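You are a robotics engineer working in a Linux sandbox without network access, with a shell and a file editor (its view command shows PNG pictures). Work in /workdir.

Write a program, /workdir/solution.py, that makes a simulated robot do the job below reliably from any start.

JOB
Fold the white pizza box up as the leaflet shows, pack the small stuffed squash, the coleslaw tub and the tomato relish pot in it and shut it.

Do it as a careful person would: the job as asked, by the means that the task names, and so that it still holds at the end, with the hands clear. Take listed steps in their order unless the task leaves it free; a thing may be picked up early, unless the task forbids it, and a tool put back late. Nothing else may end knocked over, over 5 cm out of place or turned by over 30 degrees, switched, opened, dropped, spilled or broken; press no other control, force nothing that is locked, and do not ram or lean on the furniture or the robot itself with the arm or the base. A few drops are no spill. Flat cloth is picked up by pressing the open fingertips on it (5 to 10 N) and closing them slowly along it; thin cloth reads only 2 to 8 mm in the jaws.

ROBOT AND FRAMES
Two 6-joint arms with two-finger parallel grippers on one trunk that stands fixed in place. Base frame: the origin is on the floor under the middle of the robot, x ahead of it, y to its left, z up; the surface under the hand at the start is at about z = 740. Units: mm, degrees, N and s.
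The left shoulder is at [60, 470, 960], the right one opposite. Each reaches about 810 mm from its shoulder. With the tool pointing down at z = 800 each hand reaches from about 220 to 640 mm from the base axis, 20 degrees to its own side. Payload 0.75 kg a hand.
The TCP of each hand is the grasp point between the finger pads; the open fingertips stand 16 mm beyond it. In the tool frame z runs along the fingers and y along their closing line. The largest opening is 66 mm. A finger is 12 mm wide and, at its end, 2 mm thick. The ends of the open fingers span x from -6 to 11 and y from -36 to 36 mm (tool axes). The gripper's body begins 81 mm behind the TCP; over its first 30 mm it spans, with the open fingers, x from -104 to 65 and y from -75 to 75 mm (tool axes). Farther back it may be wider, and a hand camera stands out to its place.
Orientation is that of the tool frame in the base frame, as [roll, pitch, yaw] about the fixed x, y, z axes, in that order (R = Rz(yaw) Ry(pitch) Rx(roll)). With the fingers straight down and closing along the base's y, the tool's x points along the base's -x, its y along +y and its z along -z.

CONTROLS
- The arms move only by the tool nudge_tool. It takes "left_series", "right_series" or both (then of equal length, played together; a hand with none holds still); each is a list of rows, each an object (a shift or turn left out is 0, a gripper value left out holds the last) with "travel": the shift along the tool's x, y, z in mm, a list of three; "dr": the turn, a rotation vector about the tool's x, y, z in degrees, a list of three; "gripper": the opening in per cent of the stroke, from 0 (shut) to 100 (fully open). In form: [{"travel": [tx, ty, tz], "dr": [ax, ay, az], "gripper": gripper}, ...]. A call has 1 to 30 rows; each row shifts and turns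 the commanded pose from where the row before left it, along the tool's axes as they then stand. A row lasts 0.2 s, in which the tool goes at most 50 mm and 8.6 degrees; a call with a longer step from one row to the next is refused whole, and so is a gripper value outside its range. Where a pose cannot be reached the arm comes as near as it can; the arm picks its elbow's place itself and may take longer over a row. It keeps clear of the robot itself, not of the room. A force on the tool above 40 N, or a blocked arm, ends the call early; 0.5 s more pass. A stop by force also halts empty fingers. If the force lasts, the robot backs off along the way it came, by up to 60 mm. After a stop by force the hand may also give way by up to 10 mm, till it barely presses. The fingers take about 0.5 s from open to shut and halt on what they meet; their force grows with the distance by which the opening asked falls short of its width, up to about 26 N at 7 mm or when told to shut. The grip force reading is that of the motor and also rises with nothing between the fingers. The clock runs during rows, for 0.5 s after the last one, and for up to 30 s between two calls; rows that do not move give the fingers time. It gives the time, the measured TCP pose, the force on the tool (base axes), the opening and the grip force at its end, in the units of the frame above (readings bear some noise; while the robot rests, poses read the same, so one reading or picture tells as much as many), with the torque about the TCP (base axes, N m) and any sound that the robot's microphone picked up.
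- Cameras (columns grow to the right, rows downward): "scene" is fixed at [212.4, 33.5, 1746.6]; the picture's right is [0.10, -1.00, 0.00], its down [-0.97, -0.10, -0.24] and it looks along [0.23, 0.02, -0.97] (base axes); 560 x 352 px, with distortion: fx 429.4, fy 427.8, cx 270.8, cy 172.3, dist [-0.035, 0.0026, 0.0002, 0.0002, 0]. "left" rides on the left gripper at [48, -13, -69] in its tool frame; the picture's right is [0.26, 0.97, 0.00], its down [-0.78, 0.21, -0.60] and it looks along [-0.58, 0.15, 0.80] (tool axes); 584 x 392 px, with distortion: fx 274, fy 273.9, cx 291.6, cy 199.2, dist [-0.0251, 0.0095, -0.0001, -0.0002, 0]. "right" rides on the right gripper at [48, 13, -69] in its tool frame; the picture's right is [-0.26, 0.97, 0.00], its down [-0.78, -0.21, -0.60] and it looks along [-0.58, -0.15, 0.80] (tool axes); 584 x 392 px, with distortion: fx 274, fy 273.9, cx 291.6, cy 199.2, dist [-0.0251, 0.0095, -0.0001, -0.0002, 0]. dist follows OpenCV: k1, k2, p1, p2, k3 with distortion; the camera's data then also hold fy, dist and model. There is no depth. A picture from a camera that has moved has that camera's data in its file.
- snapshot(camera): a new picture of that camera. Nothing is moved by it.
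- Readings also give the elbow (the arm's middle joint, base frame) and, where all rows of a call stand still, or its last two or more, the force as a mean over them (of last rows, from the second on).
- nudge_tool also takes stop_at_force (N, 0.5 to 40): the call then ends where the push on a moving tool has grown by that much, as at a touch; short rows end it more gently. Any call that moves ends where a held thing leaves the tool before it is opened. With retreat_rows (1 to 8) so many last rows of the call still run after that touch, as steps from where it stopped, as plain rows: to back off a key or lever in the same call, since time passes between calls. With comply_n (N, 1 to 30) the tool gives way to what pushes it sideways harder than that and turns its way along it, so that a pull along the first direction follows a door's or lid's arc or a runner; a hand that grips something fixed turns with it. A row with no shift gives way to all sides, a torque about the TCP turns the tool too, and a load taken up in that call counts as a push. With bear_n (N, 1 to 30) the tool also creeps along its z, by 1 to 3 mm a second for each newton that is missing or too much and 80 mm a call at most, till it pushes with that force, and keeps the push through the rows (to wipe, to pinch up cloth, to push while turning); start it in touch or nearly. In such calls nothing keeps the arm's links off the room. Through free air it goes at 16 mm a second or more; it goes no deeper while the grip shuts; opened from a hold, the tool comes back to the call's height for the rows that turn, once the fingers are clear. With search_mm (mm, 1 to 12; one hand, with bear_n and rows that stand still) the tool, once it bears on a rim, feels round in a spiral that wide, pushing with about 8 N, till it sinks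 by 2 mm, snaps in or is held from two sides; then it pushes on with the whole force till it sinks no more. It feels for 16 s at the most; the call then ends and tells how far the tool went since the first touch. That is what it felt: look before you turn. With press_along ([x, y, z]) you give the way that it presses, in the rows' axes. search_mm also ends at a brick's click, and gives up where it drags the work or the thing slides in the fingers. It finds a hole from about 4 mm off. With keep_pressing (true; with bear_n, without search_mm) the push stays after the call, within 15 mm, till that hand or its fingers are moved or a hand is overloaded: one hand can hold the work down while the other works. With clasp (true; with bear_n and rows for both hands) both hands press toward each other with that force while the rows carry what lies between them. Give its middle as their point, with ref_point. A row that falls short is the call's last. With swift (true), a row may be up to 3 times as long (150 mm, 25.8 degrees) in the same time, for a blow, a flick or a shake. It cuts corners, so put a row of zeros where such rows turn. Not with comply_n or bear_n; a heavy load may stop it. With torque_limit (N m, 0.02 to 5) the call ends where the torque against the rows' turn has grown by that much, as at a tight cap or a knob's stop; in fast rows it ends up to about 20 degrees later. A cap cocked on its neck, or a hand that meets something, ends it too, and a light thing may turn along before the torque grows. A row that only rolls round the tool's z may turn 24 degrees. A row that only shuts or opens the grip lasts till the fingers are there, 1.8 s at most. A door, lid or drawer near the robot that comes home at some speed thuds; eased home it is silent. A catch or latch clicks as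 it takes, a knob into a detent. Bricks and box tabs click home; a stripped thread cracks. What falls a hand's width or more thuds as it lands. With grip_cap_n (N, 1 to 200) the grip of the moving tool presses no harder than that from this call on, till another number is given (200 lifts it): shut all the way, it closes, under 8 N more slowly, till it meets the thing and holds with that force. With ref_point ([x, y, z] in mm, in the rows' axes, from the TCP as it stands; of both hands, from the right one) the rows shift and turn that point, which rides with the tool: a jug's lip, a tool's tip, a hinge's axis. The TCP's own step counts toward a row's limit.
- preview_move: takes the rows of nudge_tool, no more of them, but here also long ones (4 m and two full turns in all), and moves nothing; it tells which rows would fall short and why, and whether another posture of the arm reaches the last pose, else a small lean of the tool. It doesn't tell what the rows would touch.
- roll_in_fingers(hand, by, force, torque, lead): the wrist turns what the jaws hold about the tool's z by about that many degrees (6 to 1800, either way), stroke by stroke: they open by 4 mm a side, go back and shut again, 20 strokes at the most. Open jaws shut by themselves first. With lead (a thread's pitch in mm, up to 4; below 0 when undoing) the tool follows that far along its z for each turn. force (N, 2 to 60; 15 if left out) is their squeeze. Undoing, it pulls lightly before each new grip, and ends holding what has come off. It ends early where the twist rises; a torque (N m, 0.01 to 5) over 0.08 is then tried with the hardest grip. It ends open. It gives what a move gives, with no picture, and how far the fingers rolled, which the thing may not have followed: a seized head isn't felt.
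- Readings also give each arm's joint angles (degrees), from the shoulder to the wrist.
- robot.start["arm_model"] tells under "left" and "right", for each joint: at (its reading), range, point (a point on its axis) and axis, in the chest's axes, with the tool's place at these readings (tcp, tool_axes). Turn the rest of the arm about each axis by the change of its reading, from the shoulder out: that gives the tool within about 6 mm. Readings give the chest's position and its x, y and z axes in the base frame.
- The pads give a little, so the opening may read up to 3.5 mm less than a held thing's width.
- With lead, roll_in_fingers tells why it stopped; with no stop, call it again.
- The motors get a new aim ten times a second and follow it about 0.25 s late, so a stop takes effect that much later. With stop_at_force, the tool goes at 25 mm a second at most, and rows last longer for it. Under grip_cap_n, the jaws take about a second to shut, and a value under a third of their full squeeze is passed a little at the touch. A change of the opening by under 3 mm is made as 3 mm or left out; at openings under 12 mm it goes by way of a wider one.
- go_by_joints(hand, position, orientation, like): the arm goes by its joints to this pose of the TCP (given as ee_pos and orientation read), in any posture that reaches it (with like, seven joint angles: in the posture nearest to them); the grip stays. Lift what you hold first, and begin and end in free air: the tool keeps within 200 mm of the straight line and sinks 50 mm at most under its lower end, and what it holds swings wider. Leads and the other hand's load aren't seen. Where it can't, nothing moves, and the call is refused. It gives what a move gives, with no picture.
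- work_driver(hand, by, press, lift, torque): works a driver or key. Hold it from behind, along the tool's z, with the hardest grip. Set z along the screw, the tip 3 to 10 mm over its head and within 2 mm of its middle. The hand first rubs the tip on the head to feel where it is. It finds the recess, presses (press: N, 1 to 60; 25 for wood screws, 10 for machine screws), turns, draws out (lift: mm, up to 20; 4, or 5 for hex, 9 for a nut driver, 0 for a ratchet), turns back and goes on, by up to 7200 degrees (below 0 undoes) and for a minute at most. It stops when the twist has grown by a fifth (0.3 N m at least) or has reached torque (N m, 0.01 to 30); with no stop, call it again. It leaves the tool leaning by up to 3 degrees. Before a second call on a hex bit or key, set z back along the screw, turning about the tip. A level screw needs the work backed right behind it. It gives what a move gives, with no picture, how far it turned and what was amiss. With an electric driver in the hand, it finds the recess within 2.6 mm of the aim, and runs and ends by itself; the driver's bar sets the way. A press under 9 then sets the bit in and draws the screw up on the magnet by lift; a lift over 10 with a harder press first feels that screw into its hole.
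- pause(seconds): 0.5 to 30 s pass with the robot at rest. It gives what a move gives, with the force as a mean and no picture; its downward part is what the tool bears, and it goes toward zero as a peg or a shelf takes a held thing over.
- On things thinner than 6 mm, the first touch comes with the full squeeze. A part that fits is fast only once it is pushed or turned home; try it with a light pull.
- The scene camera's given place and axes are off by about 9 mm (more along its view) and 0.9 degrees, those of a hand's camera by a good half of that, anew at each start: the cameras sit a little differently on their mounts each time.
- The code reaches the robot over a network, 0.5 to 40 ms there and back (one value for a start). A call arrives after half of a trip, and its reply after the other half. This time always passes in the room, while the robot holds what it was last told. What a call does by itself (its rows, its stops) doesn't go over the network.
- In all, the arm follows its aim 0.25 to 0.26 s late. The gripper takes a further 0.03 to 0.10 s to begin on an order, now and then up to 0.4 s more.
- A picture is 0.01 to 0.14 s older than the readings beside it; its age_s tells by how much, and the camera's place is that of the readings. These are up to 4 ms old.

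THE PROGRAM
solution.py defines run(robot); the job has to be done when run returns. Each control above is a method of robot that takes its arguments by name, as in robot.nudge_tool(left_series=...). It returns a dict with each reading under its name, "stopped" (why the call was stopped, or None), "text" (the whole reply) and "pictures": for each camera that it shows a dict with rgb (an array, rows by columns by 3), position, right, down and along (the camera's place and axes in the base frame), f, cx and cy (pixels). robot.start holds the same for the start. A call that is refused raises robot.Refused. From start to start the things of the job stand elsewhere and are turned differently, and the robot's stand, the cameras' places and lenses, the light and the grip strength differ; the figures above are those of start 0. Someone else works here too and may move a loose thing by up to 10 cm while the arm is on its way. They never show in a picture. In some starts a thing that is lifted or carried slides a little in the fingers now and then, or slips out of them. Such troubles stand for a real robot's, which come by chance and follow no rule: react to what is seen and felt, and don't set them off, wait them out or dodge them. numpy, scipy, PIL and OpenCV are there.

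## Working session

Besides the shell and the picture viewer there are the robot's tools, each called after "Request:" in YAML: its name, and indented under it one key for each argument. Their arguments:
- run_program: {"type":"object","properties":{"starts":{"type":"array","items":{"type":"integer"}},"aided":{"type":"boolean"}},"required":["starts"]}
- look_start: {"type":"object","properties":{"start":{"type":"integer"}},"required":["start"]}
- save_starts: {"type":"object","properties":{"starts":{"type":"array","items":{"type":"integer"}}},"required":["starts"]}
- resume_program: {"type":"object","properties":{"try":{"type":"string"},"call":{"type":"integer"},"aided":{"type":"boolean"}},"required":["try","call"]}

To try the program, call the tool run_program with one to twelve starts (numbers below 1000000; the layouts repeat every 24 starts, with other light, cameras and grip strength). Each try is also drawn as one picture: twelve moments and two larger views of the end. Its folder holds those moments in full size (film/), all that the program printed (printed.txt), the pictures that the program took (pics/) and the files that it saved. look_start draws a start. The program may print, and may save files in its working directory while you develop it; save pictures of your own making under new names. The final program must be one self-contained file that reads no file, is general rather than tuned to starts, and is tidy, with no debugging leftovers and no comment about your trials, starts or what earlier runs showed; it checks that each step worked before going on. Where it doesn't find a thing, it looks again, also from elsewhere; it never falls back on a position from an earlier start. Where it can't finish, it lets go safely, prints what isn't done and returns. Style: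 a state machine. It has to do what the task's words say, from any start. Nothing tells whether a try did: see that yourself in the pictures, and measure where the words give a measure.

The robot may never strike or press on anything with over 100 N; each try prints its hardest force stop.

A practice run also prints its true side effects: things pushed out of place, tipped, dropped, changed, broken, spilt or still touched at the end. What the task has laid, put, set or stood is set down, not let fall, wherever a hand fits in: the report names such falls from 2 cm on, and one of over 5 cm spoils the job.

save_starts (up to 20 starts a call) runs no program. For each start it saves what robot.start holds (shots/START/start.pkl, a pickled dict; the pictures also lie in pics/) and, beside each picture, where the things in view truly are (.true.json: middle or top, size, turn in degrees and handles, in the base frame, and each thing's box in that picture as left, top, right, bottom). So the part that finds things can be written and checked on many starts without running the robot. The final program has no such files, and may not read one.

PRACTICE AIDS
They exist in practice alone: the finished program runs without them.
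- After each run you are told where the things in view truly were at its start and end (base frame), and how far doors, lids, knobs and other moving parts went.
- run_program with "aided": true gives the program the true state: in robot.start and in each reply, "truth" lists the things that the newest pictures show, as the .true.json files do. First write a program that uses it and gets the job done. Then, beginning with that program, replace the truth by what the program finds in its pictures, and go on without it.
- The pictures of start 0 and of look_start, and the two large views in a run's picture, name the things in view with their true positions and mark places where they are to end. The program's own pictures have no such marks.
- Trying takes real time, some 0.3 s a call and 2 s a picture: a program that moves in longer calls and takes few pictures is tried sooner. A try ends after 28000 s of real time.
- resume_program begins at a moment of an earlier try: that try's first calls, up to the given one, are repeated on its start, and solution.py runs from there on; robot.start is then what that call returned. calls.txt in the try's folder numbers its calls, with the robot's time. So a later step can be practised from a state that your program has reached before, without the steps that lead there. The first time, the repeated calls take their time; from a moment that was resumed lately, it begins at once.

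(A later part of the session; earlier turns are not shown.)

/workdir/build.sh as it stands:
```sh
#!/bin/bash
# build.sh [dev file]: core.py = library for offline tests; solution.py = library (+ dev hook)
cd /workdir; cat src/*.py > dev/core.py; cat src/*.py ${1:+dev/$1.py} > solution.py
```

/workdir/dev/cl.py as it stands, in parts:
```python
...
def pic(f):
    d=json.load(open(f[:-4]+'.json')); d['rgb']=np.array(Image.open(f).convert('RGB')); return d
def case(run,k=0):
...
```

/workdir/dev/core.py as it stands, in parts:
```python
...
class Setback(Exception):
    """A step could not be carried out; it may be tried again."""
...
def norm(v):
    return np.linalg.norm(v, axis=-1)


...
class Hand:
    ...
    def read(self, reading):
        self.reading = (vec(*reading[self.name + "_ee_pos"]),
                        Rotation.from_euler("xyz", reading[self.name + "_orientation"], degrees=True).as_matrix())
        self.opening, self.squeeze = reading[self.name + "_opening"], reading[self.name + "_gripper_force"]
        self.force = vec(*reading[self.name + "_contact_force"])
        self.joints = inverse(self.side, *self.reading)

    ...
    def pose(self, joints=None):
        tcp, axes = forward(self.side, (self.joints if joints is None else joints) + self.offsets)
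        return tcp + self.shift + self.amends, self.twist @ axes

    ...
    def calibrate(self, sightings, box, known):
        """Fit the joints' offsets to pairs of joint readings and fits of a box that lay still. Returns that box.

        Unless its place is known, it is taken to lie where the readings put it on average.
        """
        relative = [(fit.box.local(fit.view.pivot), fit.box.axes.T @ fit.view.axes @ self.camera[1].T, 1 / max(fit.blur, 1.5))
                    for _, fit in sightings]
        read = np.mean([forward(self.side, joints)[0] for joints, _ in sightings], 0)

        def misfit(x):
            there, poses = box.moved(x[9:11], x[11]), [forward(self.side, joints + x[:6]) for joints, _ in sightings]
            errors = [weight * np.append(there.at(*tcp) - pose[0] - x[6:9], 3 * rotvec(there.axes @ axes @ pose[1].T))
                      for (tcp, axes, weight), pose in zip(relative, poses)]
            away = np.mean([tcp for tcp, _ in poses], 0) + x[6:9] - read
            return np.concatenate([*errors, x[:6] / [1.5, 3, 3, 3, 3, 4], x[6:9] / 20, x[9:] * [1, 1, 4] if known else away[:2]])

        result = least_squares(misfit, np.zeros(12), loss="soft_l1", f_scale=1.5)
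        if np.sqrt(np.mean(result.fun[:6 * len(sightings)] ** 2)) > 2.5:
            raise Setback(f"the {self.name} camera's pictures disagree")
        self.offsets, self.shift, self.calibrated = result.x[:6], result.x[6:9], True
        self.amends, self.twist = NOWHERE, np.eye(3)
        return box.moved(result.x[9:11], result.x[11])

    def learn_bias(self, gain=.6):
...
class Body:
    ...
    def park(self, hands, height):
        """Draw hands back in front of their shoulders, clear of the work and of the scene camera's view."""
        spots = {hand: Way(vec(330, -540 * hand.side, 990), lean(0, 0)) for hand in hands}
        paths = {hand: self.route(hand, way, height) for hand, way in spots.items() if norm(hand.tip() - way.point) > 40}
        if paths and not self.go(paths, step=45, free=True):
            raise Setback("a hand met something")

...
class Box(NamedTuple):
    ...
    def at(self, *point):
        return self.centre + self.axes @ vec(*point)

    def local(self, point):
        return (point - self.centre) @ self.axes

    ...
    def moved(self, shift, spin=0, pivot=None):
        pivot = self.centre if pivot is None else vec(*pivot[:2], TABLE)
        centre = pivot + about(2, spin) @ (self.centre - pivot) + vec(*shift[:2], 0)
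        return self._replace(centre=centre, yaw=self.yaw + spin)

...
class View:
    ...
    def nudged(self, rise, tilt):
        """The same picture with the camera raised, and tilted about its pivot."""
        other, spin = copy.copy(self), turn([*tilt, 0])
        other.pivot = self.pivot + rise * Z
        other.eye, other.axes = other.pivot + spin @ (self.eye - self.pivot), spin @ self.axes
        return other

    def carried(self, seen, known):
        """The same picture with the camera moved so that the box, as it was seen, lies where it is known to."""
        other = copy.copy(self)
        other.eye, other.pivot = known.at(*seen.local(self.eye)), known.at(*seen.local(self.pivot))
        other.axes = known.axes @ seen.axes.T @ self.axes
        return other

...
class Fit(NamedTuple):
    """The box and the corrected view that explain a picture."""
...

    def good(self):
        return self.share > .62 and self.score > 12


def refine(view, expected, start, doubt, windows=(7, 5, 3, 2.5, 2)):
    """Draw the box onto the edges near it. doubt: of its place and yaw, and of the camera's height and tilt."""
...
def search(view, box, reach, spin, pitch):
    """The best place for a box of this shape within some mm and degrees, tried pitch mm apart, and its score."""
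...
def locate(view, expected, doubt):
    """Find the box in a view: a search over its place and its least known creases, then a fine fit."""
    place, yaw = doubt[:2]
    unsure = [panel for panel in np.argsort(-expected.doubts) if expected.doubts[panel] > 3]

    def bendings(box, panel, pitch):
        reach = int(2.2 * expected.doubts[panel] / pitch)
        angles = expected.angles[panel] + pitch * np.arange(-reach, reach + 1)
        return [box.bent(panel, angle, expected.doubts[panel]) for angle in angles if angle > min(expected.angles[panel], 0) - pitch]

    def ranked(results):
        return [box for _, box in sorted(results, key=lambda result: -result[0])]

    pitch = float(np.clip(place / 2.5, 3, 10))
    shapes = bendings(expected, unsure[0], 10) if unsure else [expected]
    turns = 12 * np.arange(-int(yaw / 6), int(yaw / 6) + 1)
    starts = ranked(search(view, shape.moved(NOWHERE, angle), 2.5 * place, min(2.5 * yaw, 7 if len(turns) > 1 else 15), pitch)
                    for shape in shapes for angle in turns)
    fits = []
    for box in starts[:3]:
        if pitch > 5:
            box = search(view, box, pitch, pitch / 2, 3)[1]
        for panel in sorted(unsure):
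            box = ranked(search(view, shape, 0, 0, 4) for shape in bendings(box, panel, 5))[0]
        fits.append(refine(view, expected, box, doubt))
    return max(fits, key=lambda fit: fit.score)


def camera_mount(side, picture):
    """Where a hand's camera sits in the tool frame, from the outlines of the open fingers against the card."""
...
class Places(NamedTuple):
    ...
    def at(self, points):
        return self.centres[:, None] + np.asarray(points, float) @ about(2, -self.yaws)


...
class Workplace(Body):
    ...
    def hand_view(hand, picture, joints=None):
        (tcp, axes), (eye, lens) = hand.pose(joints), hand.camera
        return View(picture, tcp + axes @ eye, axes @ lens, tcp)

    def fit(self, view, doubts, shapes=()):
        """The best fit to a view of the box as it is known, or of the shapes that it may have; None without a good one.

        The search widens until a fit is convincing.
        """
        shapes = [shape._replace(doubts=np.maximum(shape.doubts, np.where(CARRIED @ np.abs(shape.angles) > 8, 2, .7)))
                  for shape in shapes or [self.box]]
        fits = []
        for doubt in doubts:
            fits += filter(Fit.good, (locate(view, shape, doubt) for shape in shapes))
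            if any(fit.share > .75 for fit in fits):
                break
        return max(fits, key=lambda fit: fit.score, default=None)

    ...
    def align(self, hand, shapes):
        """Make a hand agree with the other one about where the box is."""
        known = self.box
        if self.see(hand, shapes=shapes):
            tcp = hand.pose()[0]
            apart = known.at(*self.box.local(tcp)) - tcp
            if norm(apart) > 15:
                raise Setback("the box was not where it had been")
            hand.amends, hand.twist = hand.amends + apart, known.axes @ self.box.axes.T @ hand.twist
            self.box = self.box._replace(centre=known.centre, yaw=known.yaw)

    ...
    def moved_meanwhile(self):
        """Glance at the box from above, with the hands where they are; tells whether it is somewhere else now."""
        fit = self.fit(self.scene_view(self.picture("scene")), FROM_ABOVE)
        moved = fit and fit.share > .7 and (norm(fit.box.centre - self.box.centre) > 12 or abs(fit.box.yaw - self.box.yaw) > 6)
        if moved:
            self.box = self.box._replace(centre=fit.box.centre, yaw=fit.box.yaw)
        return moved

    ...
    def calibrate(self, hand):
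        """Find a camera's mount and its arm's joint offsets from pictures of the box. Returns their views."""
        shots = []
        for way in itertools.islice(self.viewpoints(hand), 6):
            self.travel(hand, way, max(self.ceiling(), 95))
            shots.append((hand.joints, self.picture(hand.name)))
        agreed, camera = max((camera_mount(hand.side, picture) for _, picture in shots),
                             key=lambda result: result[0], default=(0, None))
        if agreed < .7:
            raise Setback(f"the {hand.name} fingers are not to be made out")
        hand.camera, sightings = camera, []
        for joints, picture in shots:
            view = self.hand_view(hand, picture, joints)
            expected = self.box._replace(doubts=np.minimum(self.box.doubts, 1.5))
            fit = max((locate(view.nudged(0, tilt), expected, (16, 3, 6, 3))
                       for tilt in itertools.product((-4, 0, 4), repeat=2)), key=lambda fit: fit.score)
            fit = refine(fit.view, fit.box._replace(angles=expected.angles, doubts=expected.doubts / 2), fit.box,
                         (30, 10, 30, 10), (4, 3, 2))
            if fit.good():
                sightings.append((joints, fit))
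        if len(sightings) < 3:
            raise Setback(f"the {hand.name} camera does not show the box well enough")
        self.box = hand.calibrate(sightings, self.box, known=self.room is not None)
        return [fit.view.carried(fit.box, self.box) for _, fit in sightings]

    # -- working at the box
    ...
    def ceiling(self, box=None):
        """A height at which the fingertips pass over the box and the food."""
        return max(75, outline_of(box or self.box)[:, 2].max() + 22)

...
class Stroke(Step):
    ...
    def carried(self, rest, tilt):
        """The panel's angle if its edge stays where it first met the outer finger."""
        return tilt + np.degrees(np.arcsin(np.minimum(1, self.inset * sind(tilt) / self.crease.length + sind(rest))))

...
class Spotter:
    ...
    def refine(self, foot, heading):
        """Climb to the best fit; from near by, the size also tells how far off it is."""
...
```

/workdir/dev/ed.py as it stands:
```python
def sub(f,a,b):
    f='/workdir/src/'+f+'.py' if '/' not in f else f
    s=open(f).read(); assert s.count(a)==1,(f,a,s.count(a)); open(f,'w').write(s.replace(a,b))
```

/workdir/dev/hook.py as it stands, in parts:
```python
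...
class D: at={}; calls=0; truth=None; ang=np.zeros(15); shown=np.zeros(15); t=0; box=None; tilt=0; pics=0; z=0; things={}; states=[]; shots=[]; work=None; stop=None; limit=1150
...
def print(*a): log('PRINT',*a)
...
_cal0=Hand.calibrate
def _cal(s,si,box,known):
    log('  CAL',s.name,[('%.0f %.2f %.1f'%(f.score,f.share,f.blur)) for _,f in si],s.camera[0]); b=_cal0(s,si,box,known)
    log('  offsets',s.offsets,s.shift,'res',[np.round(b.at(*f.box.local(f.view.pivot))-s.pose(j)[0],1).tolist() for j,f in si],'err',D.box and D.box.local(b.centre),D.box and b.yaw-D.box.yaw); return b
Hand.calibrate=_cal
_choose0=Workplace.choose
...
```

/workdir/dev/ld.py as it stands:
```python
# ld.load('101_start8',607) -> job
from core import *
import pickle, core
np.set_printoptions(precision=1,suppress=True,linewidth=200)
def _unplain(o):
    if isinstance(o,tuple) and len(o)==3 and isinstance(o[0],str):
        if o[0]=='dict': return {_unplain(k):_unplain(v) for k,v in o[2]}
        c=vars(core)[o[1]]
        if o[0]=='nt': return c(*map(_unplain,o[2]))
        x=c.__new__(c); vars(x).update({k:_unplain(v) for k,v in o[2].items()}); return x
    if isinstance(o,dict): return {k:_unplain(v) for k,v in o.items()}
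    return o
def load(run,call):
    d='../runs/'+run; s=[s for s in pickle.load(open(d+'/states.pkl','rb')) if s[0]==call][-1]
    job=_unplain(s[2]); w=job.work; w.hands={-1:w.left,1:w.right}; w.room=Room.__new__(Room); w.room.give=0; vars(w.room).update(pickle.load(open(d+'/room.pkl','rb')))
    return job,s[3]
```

View /workdir/v/cl.png

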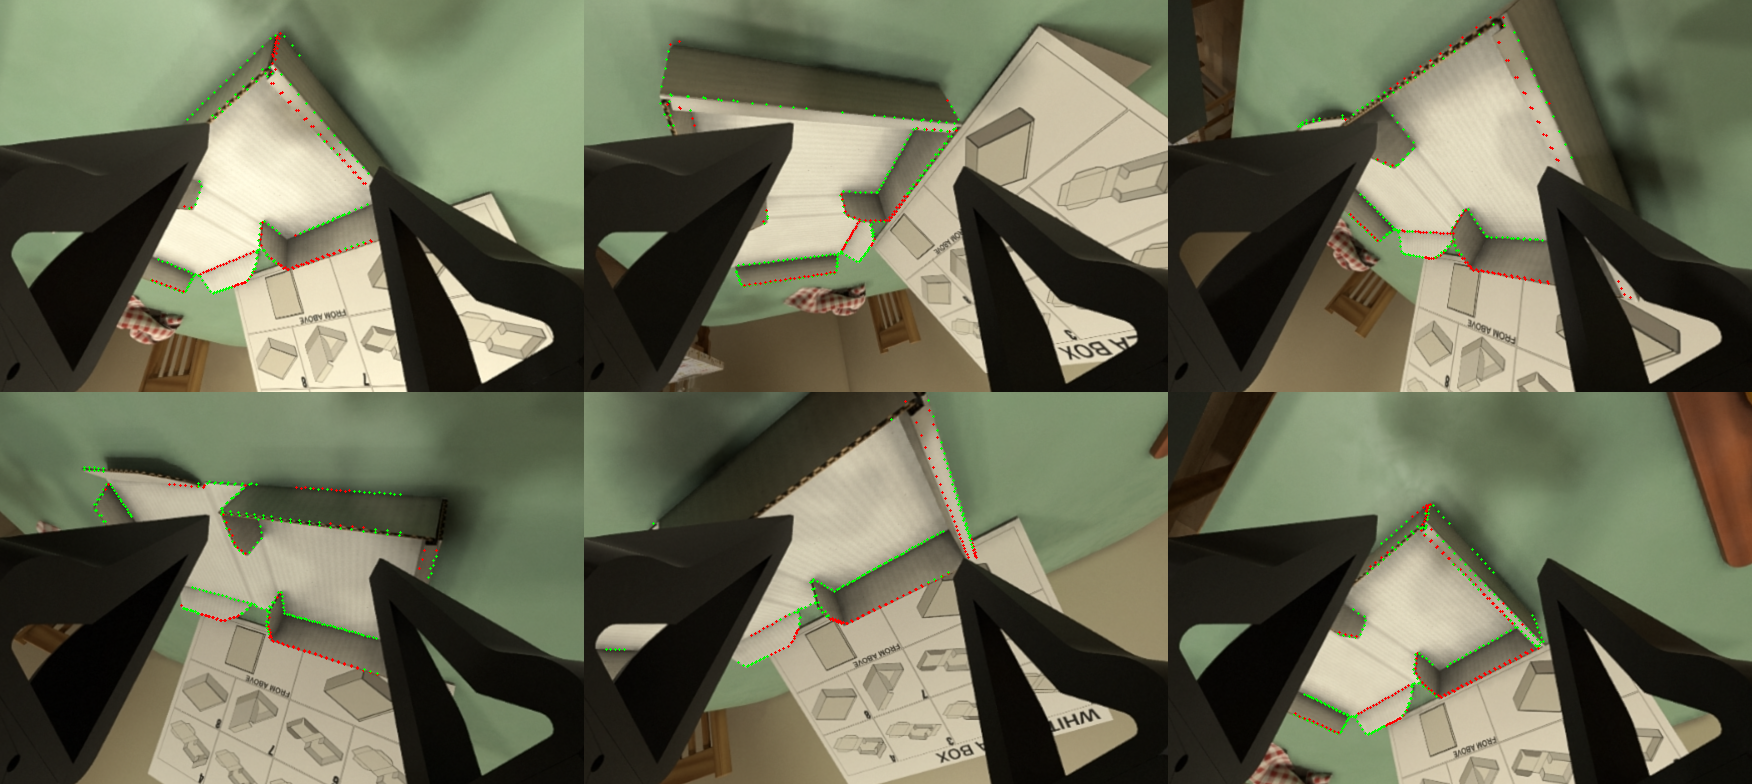

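```bash
cd /workdir && grep -n "raise Setback" src/*.py | sed 's/  */ /g' | cut -c1-170; echo; cat runs/1{05,06,07,08,09,12}_start*/out.txt | grep "^PRINT" | sed 's/[0-9]//g' | sort | uniq -c | sort -rn | head -30; sed -n '/^class Body/,$p' src/b_arm.py
```

```text
src/b_arm.py:176: raise Setback(f"the {self.name} camera's pictures disagree")
src/b_arm.py:235: raise Setback(f"the {self.name} arm does not reach there")
src/b_arm.py:296: raise Setback("a move fell short")
src/b_arm.py:319: raise Setback(f"the {hand.name} hand met something")
src/b_arm.py:352: raise Setback("a hand met something")
src/f_work.py:124: raise Setback("the box was not where it had been")
src/f_work.py:175: raise Setback("the box is not to be seen")
src/f_work.py:236: raise Setback("some of the food is not to be seen")
src/f_work.py:247: raise Setback("the box is not to be seen from above")
src/f_work.py:253: raise Setback("the box was moved")
src/f_work.py:274: raise Setback(f"the {hand.name} fingers are not to be made out")
src/f_work.py:286: raise Setback(f"the {hand.name} camera does not show the box well enough")
src/f_work.py:313: raise Setback("the box was not where it had been")
src/g_fold.py:85: raise Setback("the card did not come up")
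src/g_fold.py:106: raise Setback("the fingers do not come down across the crease")
src/h_lid.py:65: raise Setback("the lid's wing is not between the fingers")
src/h_lid.py:68: raise Setback("the lid's wing slipped away")
src/h_lid.py:75: raise Setback("the lid has not come up")
src/h_lid.py:153: raise Setback("the lid would not come down")
src/i_pack.py:197: raise Setback(f"the {food.name} is not where it was")
src/i_pack.py:200: raise Setback(f"the {food.name} lay on its side")
src/i_pack.py:203: raise Setback(f"the {food.name} is not quite where it was")
src/i_pack.py:221: raise Setback(f"the {food.name} is not between the fingers")
src/i_pack.py:227: raise Setback(f"the {self.item.food.name} did not stay in the fingers")
src/i_pack.py:303: raise Setback("the box was not where it had been")
src/j_main.py:34: raise Setback("there is no room to work at the box")
src/j_main.py:104: raise Setback(f"the {left[0].name} is out of reach")

     35 PRINT The box is folded, packed and shut.
     20 PRINT raise lid: the left camera does not show the box well enough
     12 PRINT tuck lid: the lid would not come down
      9 PRINT raise sides: there is no room to work at the box
      7 PRINT pack: the squash is not where it was
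      7 PRINT crease roll: the card did not come up
      6 PRINT pack: some of the food is not to be seen
      4 PRINT raise sides: the card did not come up
      4 PRINT bend flaps: the card did not come up
      3 PRINT pack: the relish pot is not quite where it was
      2 PRINT pack: the squash is not quite where it was
      2 PRINT pack: the squash did not stay in the fingers
      2 PRINT pack: the relish pot is not where it was
      1 PRINT raise sides: a move fell short
      1 PRINT pack: the squash lay on its side
      1 PRINT pack: the coleslaw tub is not quite where it was
      1 PRINT Not done: the job got no further than 'tuck lid'.
      1 PRINT Not done: the job got no further than 'raise sides'.
      1 PRINT Not done: the job got no further than 'raise lid'.
class Body:
    """Both hands and the robot's calls."""

    def __init__(self, robot):
        self.robot = robot
        self.left, self.right = Hand("left", robot.start), Hand("right", robot.start)
        self.hands = {-1: self.left, 1: self.right}
        self.heard, self.overloaded = "", False

    def _take(self, reply):
        for hand in self.hands.values():
            hand.read(reply)
        self.overloaded = "force" in (reply["stopped"] or "")
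        self.heard += "".join(line for line in reply["text"].splitlines() if line.startswith("heard"))

    def wait(self, seconds):
        self._take(self.robot.pause(seconds=seconds))

    def picture(self, camera):
        return self.robot.snapshot(camera=camera)["pictures"][camera]

    def go(self, paths, step=35, swing=8, free=False, **options):
        """Take each hand along its waypoints; tells whether the move ran to its end."""
        series = {hand: hand.rows(ways, step, swing) for hand, ways in paths.items()}
        length = max(map(len, series.values()))
        for rows in series.values():
            rows += [({"travel": [0, 0, 0]}, rows[-1][1])] * (length - len(rows))
        for first in range(0, length, 30):
            parts = {hand: rows[first:first + 30] for hand, rows in series.items()}
            reply = self.robot.nudge_tool(**{hand.name + "_series": [row for row, _ in rows]
                                             for hand, rows in parts.items()}, **options)
            self._take(reply)
            for hand, rows in parts.items():
                hand.aim = rows[-1][1]
            fell_short = "out of reach" in reply["text"]
            if reply["stopped"] or fell_short:
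                for hand in parts:
                    hand.restart()
                    hand.caution += 4 * fell_short
                if fell_short:
                    raise Setback("a move fell short")
                return False
        if free:
            for hand in series:
                hand.learn_bias()
        return True

    def move(self, hand, ways, **options):
        return self.go({hand: ways}, **options)

    def bear(self, hand, ways, each=3, **options):
        """Waypoints under load, a few to a call, with the robot keeping up the downward push."""
        for first in range(0, len(ways), each):
            part = ways[first:first + each]
            press = -part[-1].push[2]
            keep = {"bear_n": float(press - 4), "press_along": (-part[len(part) // 2].axes[2]).tolist()}
            if not self.move(hand, part, swing=6, **(keep if press >= 18 and hand.aim.push[2] < -12 else {}), **options):
                return False
        return True

    def glide(self, hand, ways, **options):
        """A move through free air, which nothing should stop."""
        if not self.move(hand, ways, free=True, **options):
            raise Setback(f"the {hand.name} hand met something")

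    def home_in(self, hand, ways, within=1.5, **options):
        """Glide along the waypoints and take out what the hand then stands beside the last one."""
        self.glide(hand, ways, **options)
        for _ in range(2):
            if norm((hand.pose()[0] - ways[-1].tcp()) * [1, 1, .5]) > within and norm(hand.force) < 9:
                hand.close_in()
                self.move(hand, ways[-1:])

    def route(self, hand, way, height):
        """Waypoints up to a height above the table, over by the joints, and down to the waypoint."""
        start = hand.here()
        ends = [hand.within_reach(w.shifted(Z * max(0, TABLE + height - w.point[2]))) for w in (start, way)]
        first, last = (np.clip(hand.solve(w.tcp(), w.axes), JOINT_LOW + 1, JOINT_HIGH - 1) for w in ends)
        ways = []
        for u in np.linspace(0, 1, int(np.abs(last - first).max() / 20) + 2):
            tcp, axes = hand.pose(first + u * (last - first))
            point = tcp + axes @ fingertip(0, 0)
            point[2] = max(point[2], min(ends[0].point[2], ends[1].point[2]) - 5)
            ways.append(hand.within_reach(start._replace(point=point, axes=axes)))
        return ways + [way]

    def travel(self, hand, way, height=80):
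        if norm(hand.tip(way.finger) - way.point) > 60:
            hand.amends, hand.twist = NOWHERE, np.eye(3)
        self.glide(hand, self.route(hand, way, height) + [way], step=45)

    def park(self, hands, height):
        """Draw hands back in front of their shoulders, clear of the work and of the scene camera's view."""
        spots = {hand: Way(vec(330, -540 * hand.side, 990), lean(0, 0)) for hand in hands}
        paths = {hand: self.route(hand, way, height) for hand, way in spots.items() if norm(hand.tip() - way.point) > 40}
        if paths and not self.go(paths, step=45, free=True):
            raise Setback("a hand met something")

    def let_go(self):
        """Open the hands that are down at the work and draw them up out of it."""
        for hand in self.hands.values():
            way = hand.here()._replace(grip=None)
            if way.point[2] < TABLE + 230:
                opened = way._replace(width=min(OPEN, hand.opening + 25))
                back = opened.shifted(-30 * way.axes[:, 2])
                try:
                    self.move(hand, [opened, opened, back, back.shifted(Z * 70), back.shifted(Z * 70)._replace(width=OPEN)], step=20)
                except (Setback, self.robot.Refused):
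                    hand.restart()
```

```bash
cd /workdir/dev && cat > ag.py <<'EOF'
import sys,glob,os,re
from cl import *
for d in sorted(glob.glob('../runs/10[78]_start*')+glob.glob('../runs/112_start*')):
    o=[]
    for side,n in ((1,'right'),(-1,'left')):
        files=[f for f in sorted(glob.glob(d+'/pics/*_%s.png'%n),key=lambda f:int(os.path.basename(f).split('_')[0])) if '000_' not in f][:6]
        a=sorted(camera_mount(side,pic(f))[0] for f in files)
        if a: o.append('%s %.2f/%.2f'%(n[0],a[-1],a[len(a)//2]))
    for l in open(d+'/out.txt'):
        if l.startswith('  offsets'): r=np.array(eval(re.search(r'res (\[\[.*\]\])',l).group(1))); o.append('res %.1f'%np.sqrt((r**2).mean()))
    print(d[8:],*o,end=' | ')
EOF
python3 ag.py
```

```text
107_start94 r 1.00/1.00 l 0.98/0.93 res 0.7 | 108_start100 r 1.00/1.00 l 1.00/0.98 res 0.5 res 0.8 | 108_start102 r 1.00/1.00 l 1.00/0.93 res 0.5 res 0.6 | 108_start104 r 1.00/0.98 l 1.00/0.96 res 0.5 res 1.0 | 108_start105 r 1.00/1.00 l 0.98/0.96 res 0.6 res 0.6 | 108_start109 r 1.00/1.00 l 1.00/0.96 res 0.5 res 0.7 | 108_start111 r 1.00/1.00 l 1.00/0.98 res 0.5 res 0.7 | 108_start113 r 1.00/1.00 l 1.00/0.98 res 0.6 res 1.0 | 108_start116 r 1.00/1.00 l 1.00/0.91 res 0.5 res 1.0 | 108_start118 r 1.00/1.00 l 1.00/0.98 res 0.5 res 0.5 | 108_start119 r 1.00/0.98 l 1.00/0.98 res 0.7 res 0.9 | 108_start97 r 1.00/1.00 l 1.00/1.00 res 0.6 res 1.1 | 108_start99 r 1.00/1.00 l 1.00/0.98 res 0.4 res 1.0 | 112_start120 r 1.00/0.98 l 1.00/0.98 res 0.4 res 0.8 | 112_start121 r 1.00/1.00 l 0.98/0.96 res 0.5 res 0.8 | 112_start122 r 1.00/1.00 l 1.00/0.98 res 0.7 res 1.4 | 112_start123 r 1.00/0.98 l 1.00/0.96 res 0.4 res 1.2 | 112_start124 r 1.00/1.00 l 1.00/0.96 res 0.5 res 0.6 | 112_start125 r 1.00/0.98 l 1.00/0.96 res 0.8 res 0.7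 | 112_start126 r 1.00/1.00 l 0.98/0.93 res 0.6 res 0.9 | 112_start127 r 1.00/0.98 l 1.00/0.98 res 0.5 | 112_start128 r 1.00/1.00 l 0.98/0.96 res 0.6 res 0.7 | 112_start129 r 1.00/1.00 l 0.98/0.98 res 0.6 res 1.6 | 112_start130 r 1.00/1.00 l 1.00/1.00 res 0.7 res 2.4 | 112_start131 r 1.00/0.96 l 1.00/0.98 res 0.5 res 1.4 | 
```

```bash
cd /workdir && grep -A1 "CAL left" runs/112_start1{29,30,31,22}/out.txt | cut -c1-330; cat src/e_room.py; for k in 120 121 122 123 124 125 126 128 129 130 131; do echo $k $(grep -c FAILED runs/112_start$k/out.txt) $(grep PRINT runs/112_start$k/out.txt | grep -v "folded, packed" | cut -c7-70 | tr '\n' '|'); done
```

```text
runs/112_start129/out.txt:  CAL left ['70 0.69 0.7', '89 0.78 0.8', '74 0.79 0.8', '52 0.67 1.7', '87 0.69 1.0', '84 0.79 2.4'] [43.6 -15.8 -68.6]
runs/112_start129/out.txt-  offsets [-0.1 -0.7 0.5 1.7 -0.8 -2.5] [2.7 1.0 -4.9] res [[-0.2, -0.5, -1.4], [0.5, -0.2, 1.5], [-1.1, -0.9, -0.9], [1.5, 0.9, 0.2], [0.8, 0.4, -0.5], [-3.3, 1.5, 4.7]] err [-1.5 4.1 0.0] -1.0815842755095852
--
runs/112_start130/out.txt:  CAL left ['96 0.77 1.1', '89 0.77 1.6', '58 0.73 1.7', '70 0.72 0.8'] [49.7 -12.8 -70.3]
runs/112_start130/out.txt-  offsets [1.1 -0.1 0.4 -2.9 -1.2 1.5] [-2.2 1.1 -0.1] res [[0.5, 1.7, -0.4], [2.1, 1.0, -1.0], [-5.3, -5.4, 1.6], [-0.1, -0.4, 0.2]] err [-1.8 4.5 0.0] -0.15810729800721113
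--
runs/112_start131/out.txt:  CAL left ['85 0.72 0.7', '96 0.82 0.7', '67 0.70 0.6', '100 0.80 0.9', '57 0.66 0.9', '97 0.73 1.0'] [45.4 -16.4 -64.8]
runs/112_start131/out.txt-  offsets [0.9 0.2 -0.5 -1.1 -0.8 -1.8] [-3.8 3.3 -1.0] res [[-0.2, 1.4, 3.1], [-0.4, -0.3, -0.3], [-0.4, -1.6, -3.3], [0.1, -0.7, 0.3], [0.3, -0.1, -1.4], [0.7, 1.4, 1.6]] err [-4.5 3.5 0.0] -0.1573758293029952
--
runs/112_start122/out.txt:  CAL left ['89 0.85 1.5', '91 0.86 0.8', '89 0.78 0.9', '71 0.70 1.0', '97 0.76 0.7', '101 0.80 0.9'] [45.8 -11.3 -71.2]
runs/112_start122/out.txt-  offsets [0.4 -0.0 1.2 -2.4 0.3 2.1] [3.6 -2.3 1.2] res [[4.1, -0.6, -1.2], [-3.0, 0.8, 0.1], [-0.2, 0.6, -0.7], [0.6, -0.6, 1.0], [-0.3, -0.7, 1.3], [-0.2, 0.6, -0.4]] err [-2.7 5.0 0.0] -0.18016647636938288


# ---------------------------------------------------------------- the room

def outline_of(box, every=9):
    """Points along the panels' edges, in the box's own frame."""
    origins, axes = box._replace(centre=NOWHERE, yaw=0).frames()
    panel = SHEET.panel[::every]
    return origins[panel] + np.einsum("nij,nj->ni", axes[panel], SHEET.points[::every])


def hull_of(way):
    """Points on the outside of a hand that stands at a waypoint."""
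    narrowing = np.sign(HULL[:, 1]) * (HULL[:, 2] > -60) * (OPEN - way.width) / 2
    return way.tcp() + (HULL - np.outer(narrowing, Y)) @ way.axes.T


def gap(way, points):
    """About how near a hand that stands at a waypoint comes to any of these points."""
    hull, lens = hull_of(way), way.tcp() + np.array([(66, 28, -66), (66, -28, -66)]) @ way.axes.T
    parts = hull[HULL[:, 2] >= -81], np.vstack([hull[HULL[:, 2] <= -81], lens])
    faces = [ConvexHull(part).equations for part in parts]
    return min((points @ face[:, :3].T + face[:, 3]).max(1).min() for face in faces)


class Places(NamedTuple):
    """Many places for the box at once."""
    centres: np.ndarray
    yaws: np.ndarray

    @classmethod
    def of(cls, *boxes):
        return cls(np.array([box.centre for box in boxes]), vec(*(box.yaw for box in boxes)))

    @classmethod
    def around(cls, box, turned):
        """A grid of places on the table, the first of which is the box's own."""
        def line(own, pitch, low, high):
            return [*np.arange(own, max(high, own + 1), pitch), *np.arange(own - pitch, low, -pitch)]

        x, y, yaw = np.array(list(itertools.product(line(box.centre[0], 12, 295, 545), line(box.centre[1], 20, -440, 55),
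                                                    line(box.yaw, 10, -105, 45) if turned else [box.yaw]))).T
        return cls(np.column_stack([x, y, np.full(len(x), TABLE)]), yaw)

    def some(self, which):
        return Places(self.centres[which], self.yaws[which])

    def neighbours(self):
        """The pairs of places that lie next to each other, and how far apart they are."""
        spots = np.column_stack([self.centres[:, :2], self.yaws])
        a, b = cKDTree(spots / (12, 20, 10)).query_pairs(1.8, output_type="ndarray").T
        return a, b, norm((spots[a] - spots[b]) * (1, 1, 3))

    def at(self, points):
        return self.centres[:, None] + np.asarray(points, float) @ about(2, -self.yaws)


class Room:
    """A map of the table top: its near edge, the tall leaflet, and all else that is not bare."""

    CELL = 4
    CORNER = vec(0, -1100)
    SHAPE = 260, 460

    def __init__(self, box, views):
        cells = self.CORNER + self.CELL * np.moveaxis(np.indices(self.SHAPE), 0, -1)
        cells = np.dstack([cells, np.full(self.SHAPE, TABLE)])
        bare, white, card = np.zeros((3, *self.SHAPE), "u1")
        for panel in PANELS:
            corners = np.array([box.at(*corner, 0)[:2] for corner in panel.outline])
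            cv2.fillConvexPoly(card, np.int32((corners - self.CORNER) / self.CELL + .5)[:, ::-1], 1)
        for view in views:
            pixels, steep = view.pixels(cells), unit(view.eye - cells)[..., 2] > .35
            green = cv2.erode((view.green > .55).astype("f4") * (1 - view.hidden), np.ones((3, 3), "u1"))
            bright = (view.channels[0] < -np.log(110) / .3) * (1 - view.hidden)
            bare |= steep & (view.sample(green, pixels) > .5)
            white |= steep & (view.sample(bright, pixels) > .5)
        self.edge = self.CORNER[0] + self.CELL * np.argmax(bare.sum(1) > 25)
        clear = bare | self._morph(card, cv2.MORPH_DILATE, 20) | (cells[..., 0] < self.edge + 8)
        things = self._morph(1 - self._morph(clear, cv2.MORPH_CLOSE, 28), cv2.MORPH_CLOSE, 20)
        white = self._morph(self._morph(white & things, cv2.MORPH_CLOSE, 12), cv2.MORPH_OPEN, 76)
        count, labels = cv2.connectedComponents(white)
        tall = np.zeros(self.SHAPE, "u1")
        if count > 1:
            sheet = cv2.findNonZero((labels == 1 + np.bincount(labels.ravel())[1:].argmax()).astype("u1"))
            tall = things & self._morph(cv2.fillConvexPoly(tall, cv2.convexHull(sheet), 1), cv2.MORPH_DILATE, 76)
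        self.tall, self.low = self._distance(tall), self._distance(things & (1 - tall))
        self.give = 0  # by how much the box may come nearer to things, where there is no other way

    def _morph(self, mask, operation, size):
        return cv2.morphologyEx(mask, operation, cv2.getStructuringElement(cv2.MORPH_ELLIPSE, (size // self.CELL,) * 2))

    def _distance(self, mask):
        """Distance from the marked cells, below zero among them."""
        outside, inside = (np.minimum(cv2.distanceTransform(m, cv2.DIST_L2, 5), 200) for m in (1 - mask, mask))
        return self.CELL * (outside - inside)

    def clearance(self, points, low=True):
        """How far points are from the robot's platform, from the leaflet, which leans back, and from low things."""
        row, column = (np.clip(((points[..., k] - self.CORNER[k]) / self.CELL + .5).astype("i4"), 0, self.SHAPE[k] - 1)
                       for k in (0, 1))
        height = points[..., 2] - TABLE
        room = np.minimum(off_platform(points) + 6, self.tall[row, column] + .3 * height)
        return np.minimum(room, np.maximum(self.low[row, column], 2 * (height - 50)) + 10) if low else room

    def leeway(self, hand, ways, places, low=True):
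        """For each place of the box, the mm that a hand has to spare along these waypoints of the box's frame."""
        spare = hand.spare(places.at([way.tcp() for way in ways]),
                           about(2, places.yaws)[:, None] @ np.array([way.axes for way in ways]))
        for way in ways:
            spare = np.minimum(spare, self.clearance(places.at(hull_of(way)), low).min(1) + 8)
        return spare

    def footing(self, points, places):
        """For each place of the box, how far from the table's near edge these points of its frame lie."""
        return places.at(points)[..., 0].min(1) - self.edge

    def berth(self, box, places, drift=0):
        """For each place, the mm that the box has to spare after a drift toward its back.

        Its flaps may overhang the table's near edge.
        """
        floor = [(x * SIDE_X, y * WALL_Y - drift, 0) for x in (-1, 1) for y in (-1, 1)]
        points = places.at(outline_of(box) - Y * drift)
        spare = np.minimum(self.clearance(points) + 5 + self.give, off_platform(points) + np.where(points[..., 2] > TABLE + 55, 2, 11))
        return np.minimum(spare.min(1), self.footing(floor, places) + 40)
120 1
121 5 bend flaps: the card did not come up|
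122 1 pack: the relish pot is not quite where it was|
123 4 pack: the squash is not quite where it was|
124 1 pack: the squash did not stay in the fingers|pack: the squash lay on its side|
125 1
126 4
128 0 bend flaps: the card did not come up|
129 5 pack: the coleslaw tub is not quite where it was|pack: the squash is not quite where it was|
130 1 bend flaps: the card did not come up|
131 2
```

```bash
cd /workdir/dev && cat > cl2.py <<'EOF'
from cl import *
for run in sys.argv[1:]:
    w,shots,truth=case(run); hand=w.left
    agreed,hand.camera=max((camera_mount(-1,p) for _,p in shots),key=lambda r:r[0]); si=[]
    for joints,picture in shots:
        view=w.hand_view(hand,picture,joints); expected=w.box._replace(doubts=np.minimum(w.box.doubts,1.5))
        fit=max((locate(view.nudged(0,tilt),expected,(16,3,6,3)) for tilt in itertools.product((-4,0,4),repeat=2)),key=lambda f:f.score)
        fit=refine(fit.view,fit.box._replace(angles=expected.angles,doubts=expected.doubts/2),fit.box,(30,10,30,10),(4,3,2))
        si.append((joints,fit))
    try: b=hand.calibrate([s for s in si if s[1].share>.45],w.box,True)
    except Setback as e: print(run,e); b=w.box
    print(run,*['%.0f/%.2f:%.0f'%(f.score,f.share,norm(b.at(*f.box.local(f.view.pivot))-hand.pose(j)[0])) for j,f in si],flush=True)
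EOF
R=$(ls -d ../runs/108_start* ../runs/112_start* | sed 's|../runs/||'); echo $R | xargs -n 12 -P 2 python3 cl2.py
```

```text
112_start120 90/0.71:2 95/0.82:1 82/0.70:2 115/0.83:0 48/0.60:1 107/0.72:1
108_start100 73/0.67:2 87/0.76:1 71/0.71:2 83/0.68:1 48/0.61:3 87/0.66:2
112_start121 60/0.66:2 83/0.78:1 74/0.78:1 83/0.76:1 70/0.76:2 86/0.72:1
108_start102 77/0.73:1 97/0.83:0 83/0.78:2 87/0.77:1 111/0.76:1 97/0.84:1
112_start122 89/0.85:4 91/0.86:3 89/0.78:1 71/0.70:1 97/0.76:2 101/0.80:1
108_start104 77/0.70:2 97/0.80:1 75/0.74:2 64/0.68:2 99/0.73:1 91/0.84:2
112_start123 67/0.65:1 82/0.70:1 84/0.66:3 74/0.61:1 97/0.78:3 76/0.61:1
108_start105 72/0.74:0 91/0.83:0 71/0.79:1 63/0.75:1 98/0.76:1 88/0.83:1
112_start124 91/0.92:1 72/0.70:2 86/0.81:1 80/0.73:1 96/0.77:0 49/0.62:2
108_start109 70/0.83:1 68/0.64:1 75/0.74:2 93/0.68:2 119/0.71:1 67/0.68:1
112_start125 74/0.71:1 102/0.81:0 79/0.79:1 66/0.68:2 89/0.72:1 94/0.85:1
108_start111 89/0.74:1 91/0.82:2 100/0.72:1 107/0.73:1 106/0.85:1 98/0.75:1
112_start126 74/0.69:1 81/0.76:0 65/0.66:1 105/0.71:0 57/0.66:3 95/0.69:1
108_start113 69/0.67:2 97/0.79:1 77/0.76:2 95/0.70:1 55/0.70:2 94/0.72:1
112_start127 49/0.58:4 77/0.74:2 44/0.58:2 75/0.63:1 40/0.57:0 63/0.61:2
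108_start116 78/0.70:1 113/0.84:0 74/0.74:2 94/0.82:2 101/0.83:2 128/0.76:1
112_start128 62/0.68:1 78/0.80:1 71/0.79:2 66/0.63:3 38/0.57:3 68/0.68:1
108_start118 84/0.72:1 84/0.76:0 70/0.72:1 45/0.56:3 108/0.75:1 98/0.81:1
112_start129 70/0.69:1 89/0.78:2 74/0.79:2 52/0.67:2 87/0.69:1 84/0.79:6
108_start119 57/0.67:2 82/0.81:1 74/0.80:2 73/0.76:0 49/0.61:1 61/0.69:1
112_start130 96/0.77:1 89/0.77:3 79/0.85:1 40/0.55:2 70/0.72:2 53/0.59:3
108_start97 78/0.84:2 71/0.72:1 72/0.74:2 80/0.64:3 80/0.70:2 91/0.77:2
112_start131 85/0.72:3 96/0.82:1 67/0.70:4 100/0.80:1 57/0.66:1 97/0.73:2
108_start99 65/0.66:2 78/0.78:1 73/0.68:2 93/0.77:1 90/0.82:1 86/0.70:2
```

```bash
cd /workdir/dev && cat > _f.py <<'EOF'
from ed import sub
sub('d_see','''    def good(self):
        return self.share > .62 and self.score > 12
''','''    def good(self, lenience):
        return self.share > .62 - lenience and self.score > 12
''')
sub('f_work','''        The search widens until a fit is convincing.
''','''        The search widens until a fit is convincing. After setbacks a fainter one will do.
''')
sub('f_work','''        fits = []
        for doubt in doubts:
            fits += filter(Fit.good, (locate(view, shape, doubt) for shape in shapes))
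''','''        fits, lenience = [], .03 * np.clip(self.setbacks - 1, 0, 3)
        for doubt in doubts:
            fits += (fit for fit in (locate(view, shape, doubt) for shape in shapes) if fit.good(lenience))
''')
sub('f_work','''            if norm(apart) > 15:
''','''            if norm(apart) > 15 + 5 * self.setbacks:
''')
sub('f_work','''            if fit.good():
                sightings.append((joints, fit))
        if len(sightings) < 3:
            raise Setback(f"the {hand.name} camera does not show the box well enough")
        self.box = hand.calibrate(sightings, self.box, known=self.room is not None)
        return [fit.view.carried(fit.box, self.box) for _, fit in sightings]
''','''            if fit.good(.1):
                sightings.append((joints, fit))
        box, sightings = hand.calibrate(sightings, self.box, known=self.room is not None)
        if not box:
            self.park(self.hands.values(), self.ceiling())
            self.moved_meanwhile()
            raise Setback(f"the {hand.name} camera does not show the box well enough")
        self.box = box
        return [fit.view.carried(fit.box, box) for _, fit in sightings]
''')
sub('b_arm','''        """Fit the joints' offsets to pairs of joint readings and fits of a box that lay still. Returns that box.

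        Unless its place is known, it is taken to lie where the readings put it on average.
        """
''','''        """Fit the joints' offsets to pairs of joint readings and fits of a box that lay still.

        Returns that box, or None, and the pairs that agree. Unless its place is known, it is taken to lie where the
        readings put it on average.
        """
        if len(sightings) < 3:
            return None, []
''')
sub('b_arm','''        if np.sqrt(np.mean(result.fun[:6 * len(sightings)] ** 2)) > 2.5:
            raise Setback(f"the {self.name} camera's pictures disagree")
''','''        strays = norm(result.fun[:6 * len(sightings)].reshape(-1, 6))
        if strays.max() > 7:
            return self.calibrate([sightings[index] for index in np.argsort(strays)[:-1]], box, known)
''')
sub('b_arm','''        return box.moved(result.x[9:11], result.x[11])
''','''        return box.moved(result.x[9:11], result.x[11]), sightings
''')
EOF
python3 _f.py && cd .. && python3 - <<'EOF'
s=open('dev/hook.py').read()
s=s.replace("b=_cal0(s,si,box,known)\n","b,si=_cal0(s,si,box,known)\n    if not b: return b,si\n").replace("D.box and b.yaw-D.box.yaw); return b\n","D.box and b.yaw-D.box.yaw); return b,si\n")
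open('dev/hook.py','w').write(s)
s=open('dev/cl2.py').read()
s=s.replace("    try: b=hand.calibrate([s for s in si if s[1].share>.45],w.box,True)\n    except Setback as e: print(run,e); b=w.box\n","    b,kept=hand.calibrate([s for s in si if s[1].good(.1)],w.box,True); print(len(kept),end=' ')\n")
open('dev/cl2.py','w').write(s)
EOF
grep -n "\.good(" src/*.py; ./build.sh; cd dev; python3 cl2.py 112_start127 112_start129 112_start130 112_start122; grep -n "_cal0" -A3 hook.py | cut -c1-200
```

```text
src/f_work.py:102:            fits += (fit for fit in (locate(view, shape, doubt) for shape in shapes) if fit.good(lenience))
src/f_work.py:283:            if fit.good(.1):
6 112_start127 49/0.58:4 77/0.74:2 44/0.58:2 75/0.63:1 40/0.57:0 63/0.61:2
6 112_start129 70/0.69:1 89/0.78:2 74/0.79:2 52/0.67:2 87/0.69:1 84/0.79:6
6 112_start130 96/0.77:1 89/0.77:3 79/0.85:1 40/0.55:2 70/0.72:2 53/0.59:3
6 112_start122 89/0.85:4 91/0.86:3 89/0.78:1 71/0.70:1 97/0.76:2 101/0.80:1
71:_cal0=Hand.calibrate
72-def _cal(s,si,box,known):
73:    log('  CAL',s.name,[('%.0f %.2f %.1f'%(f.score,f.share,f.blur)) for _,f in si],s.camera[0]); b,si=_cal0(s,si,box,known)
74-    if not b: return b,si
75-    log('  offsets',s.offsets,s.shift,'res',[np.round(b.at(*f.box.local(f.view.pivot))-s.pose(j)[0],1).tolist() for j,f in si],'err',D.box and D.box.local(b.centre),D.box and b.yaw-D.box.yaw); retu
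76-Hand.calibrate=_cal
```

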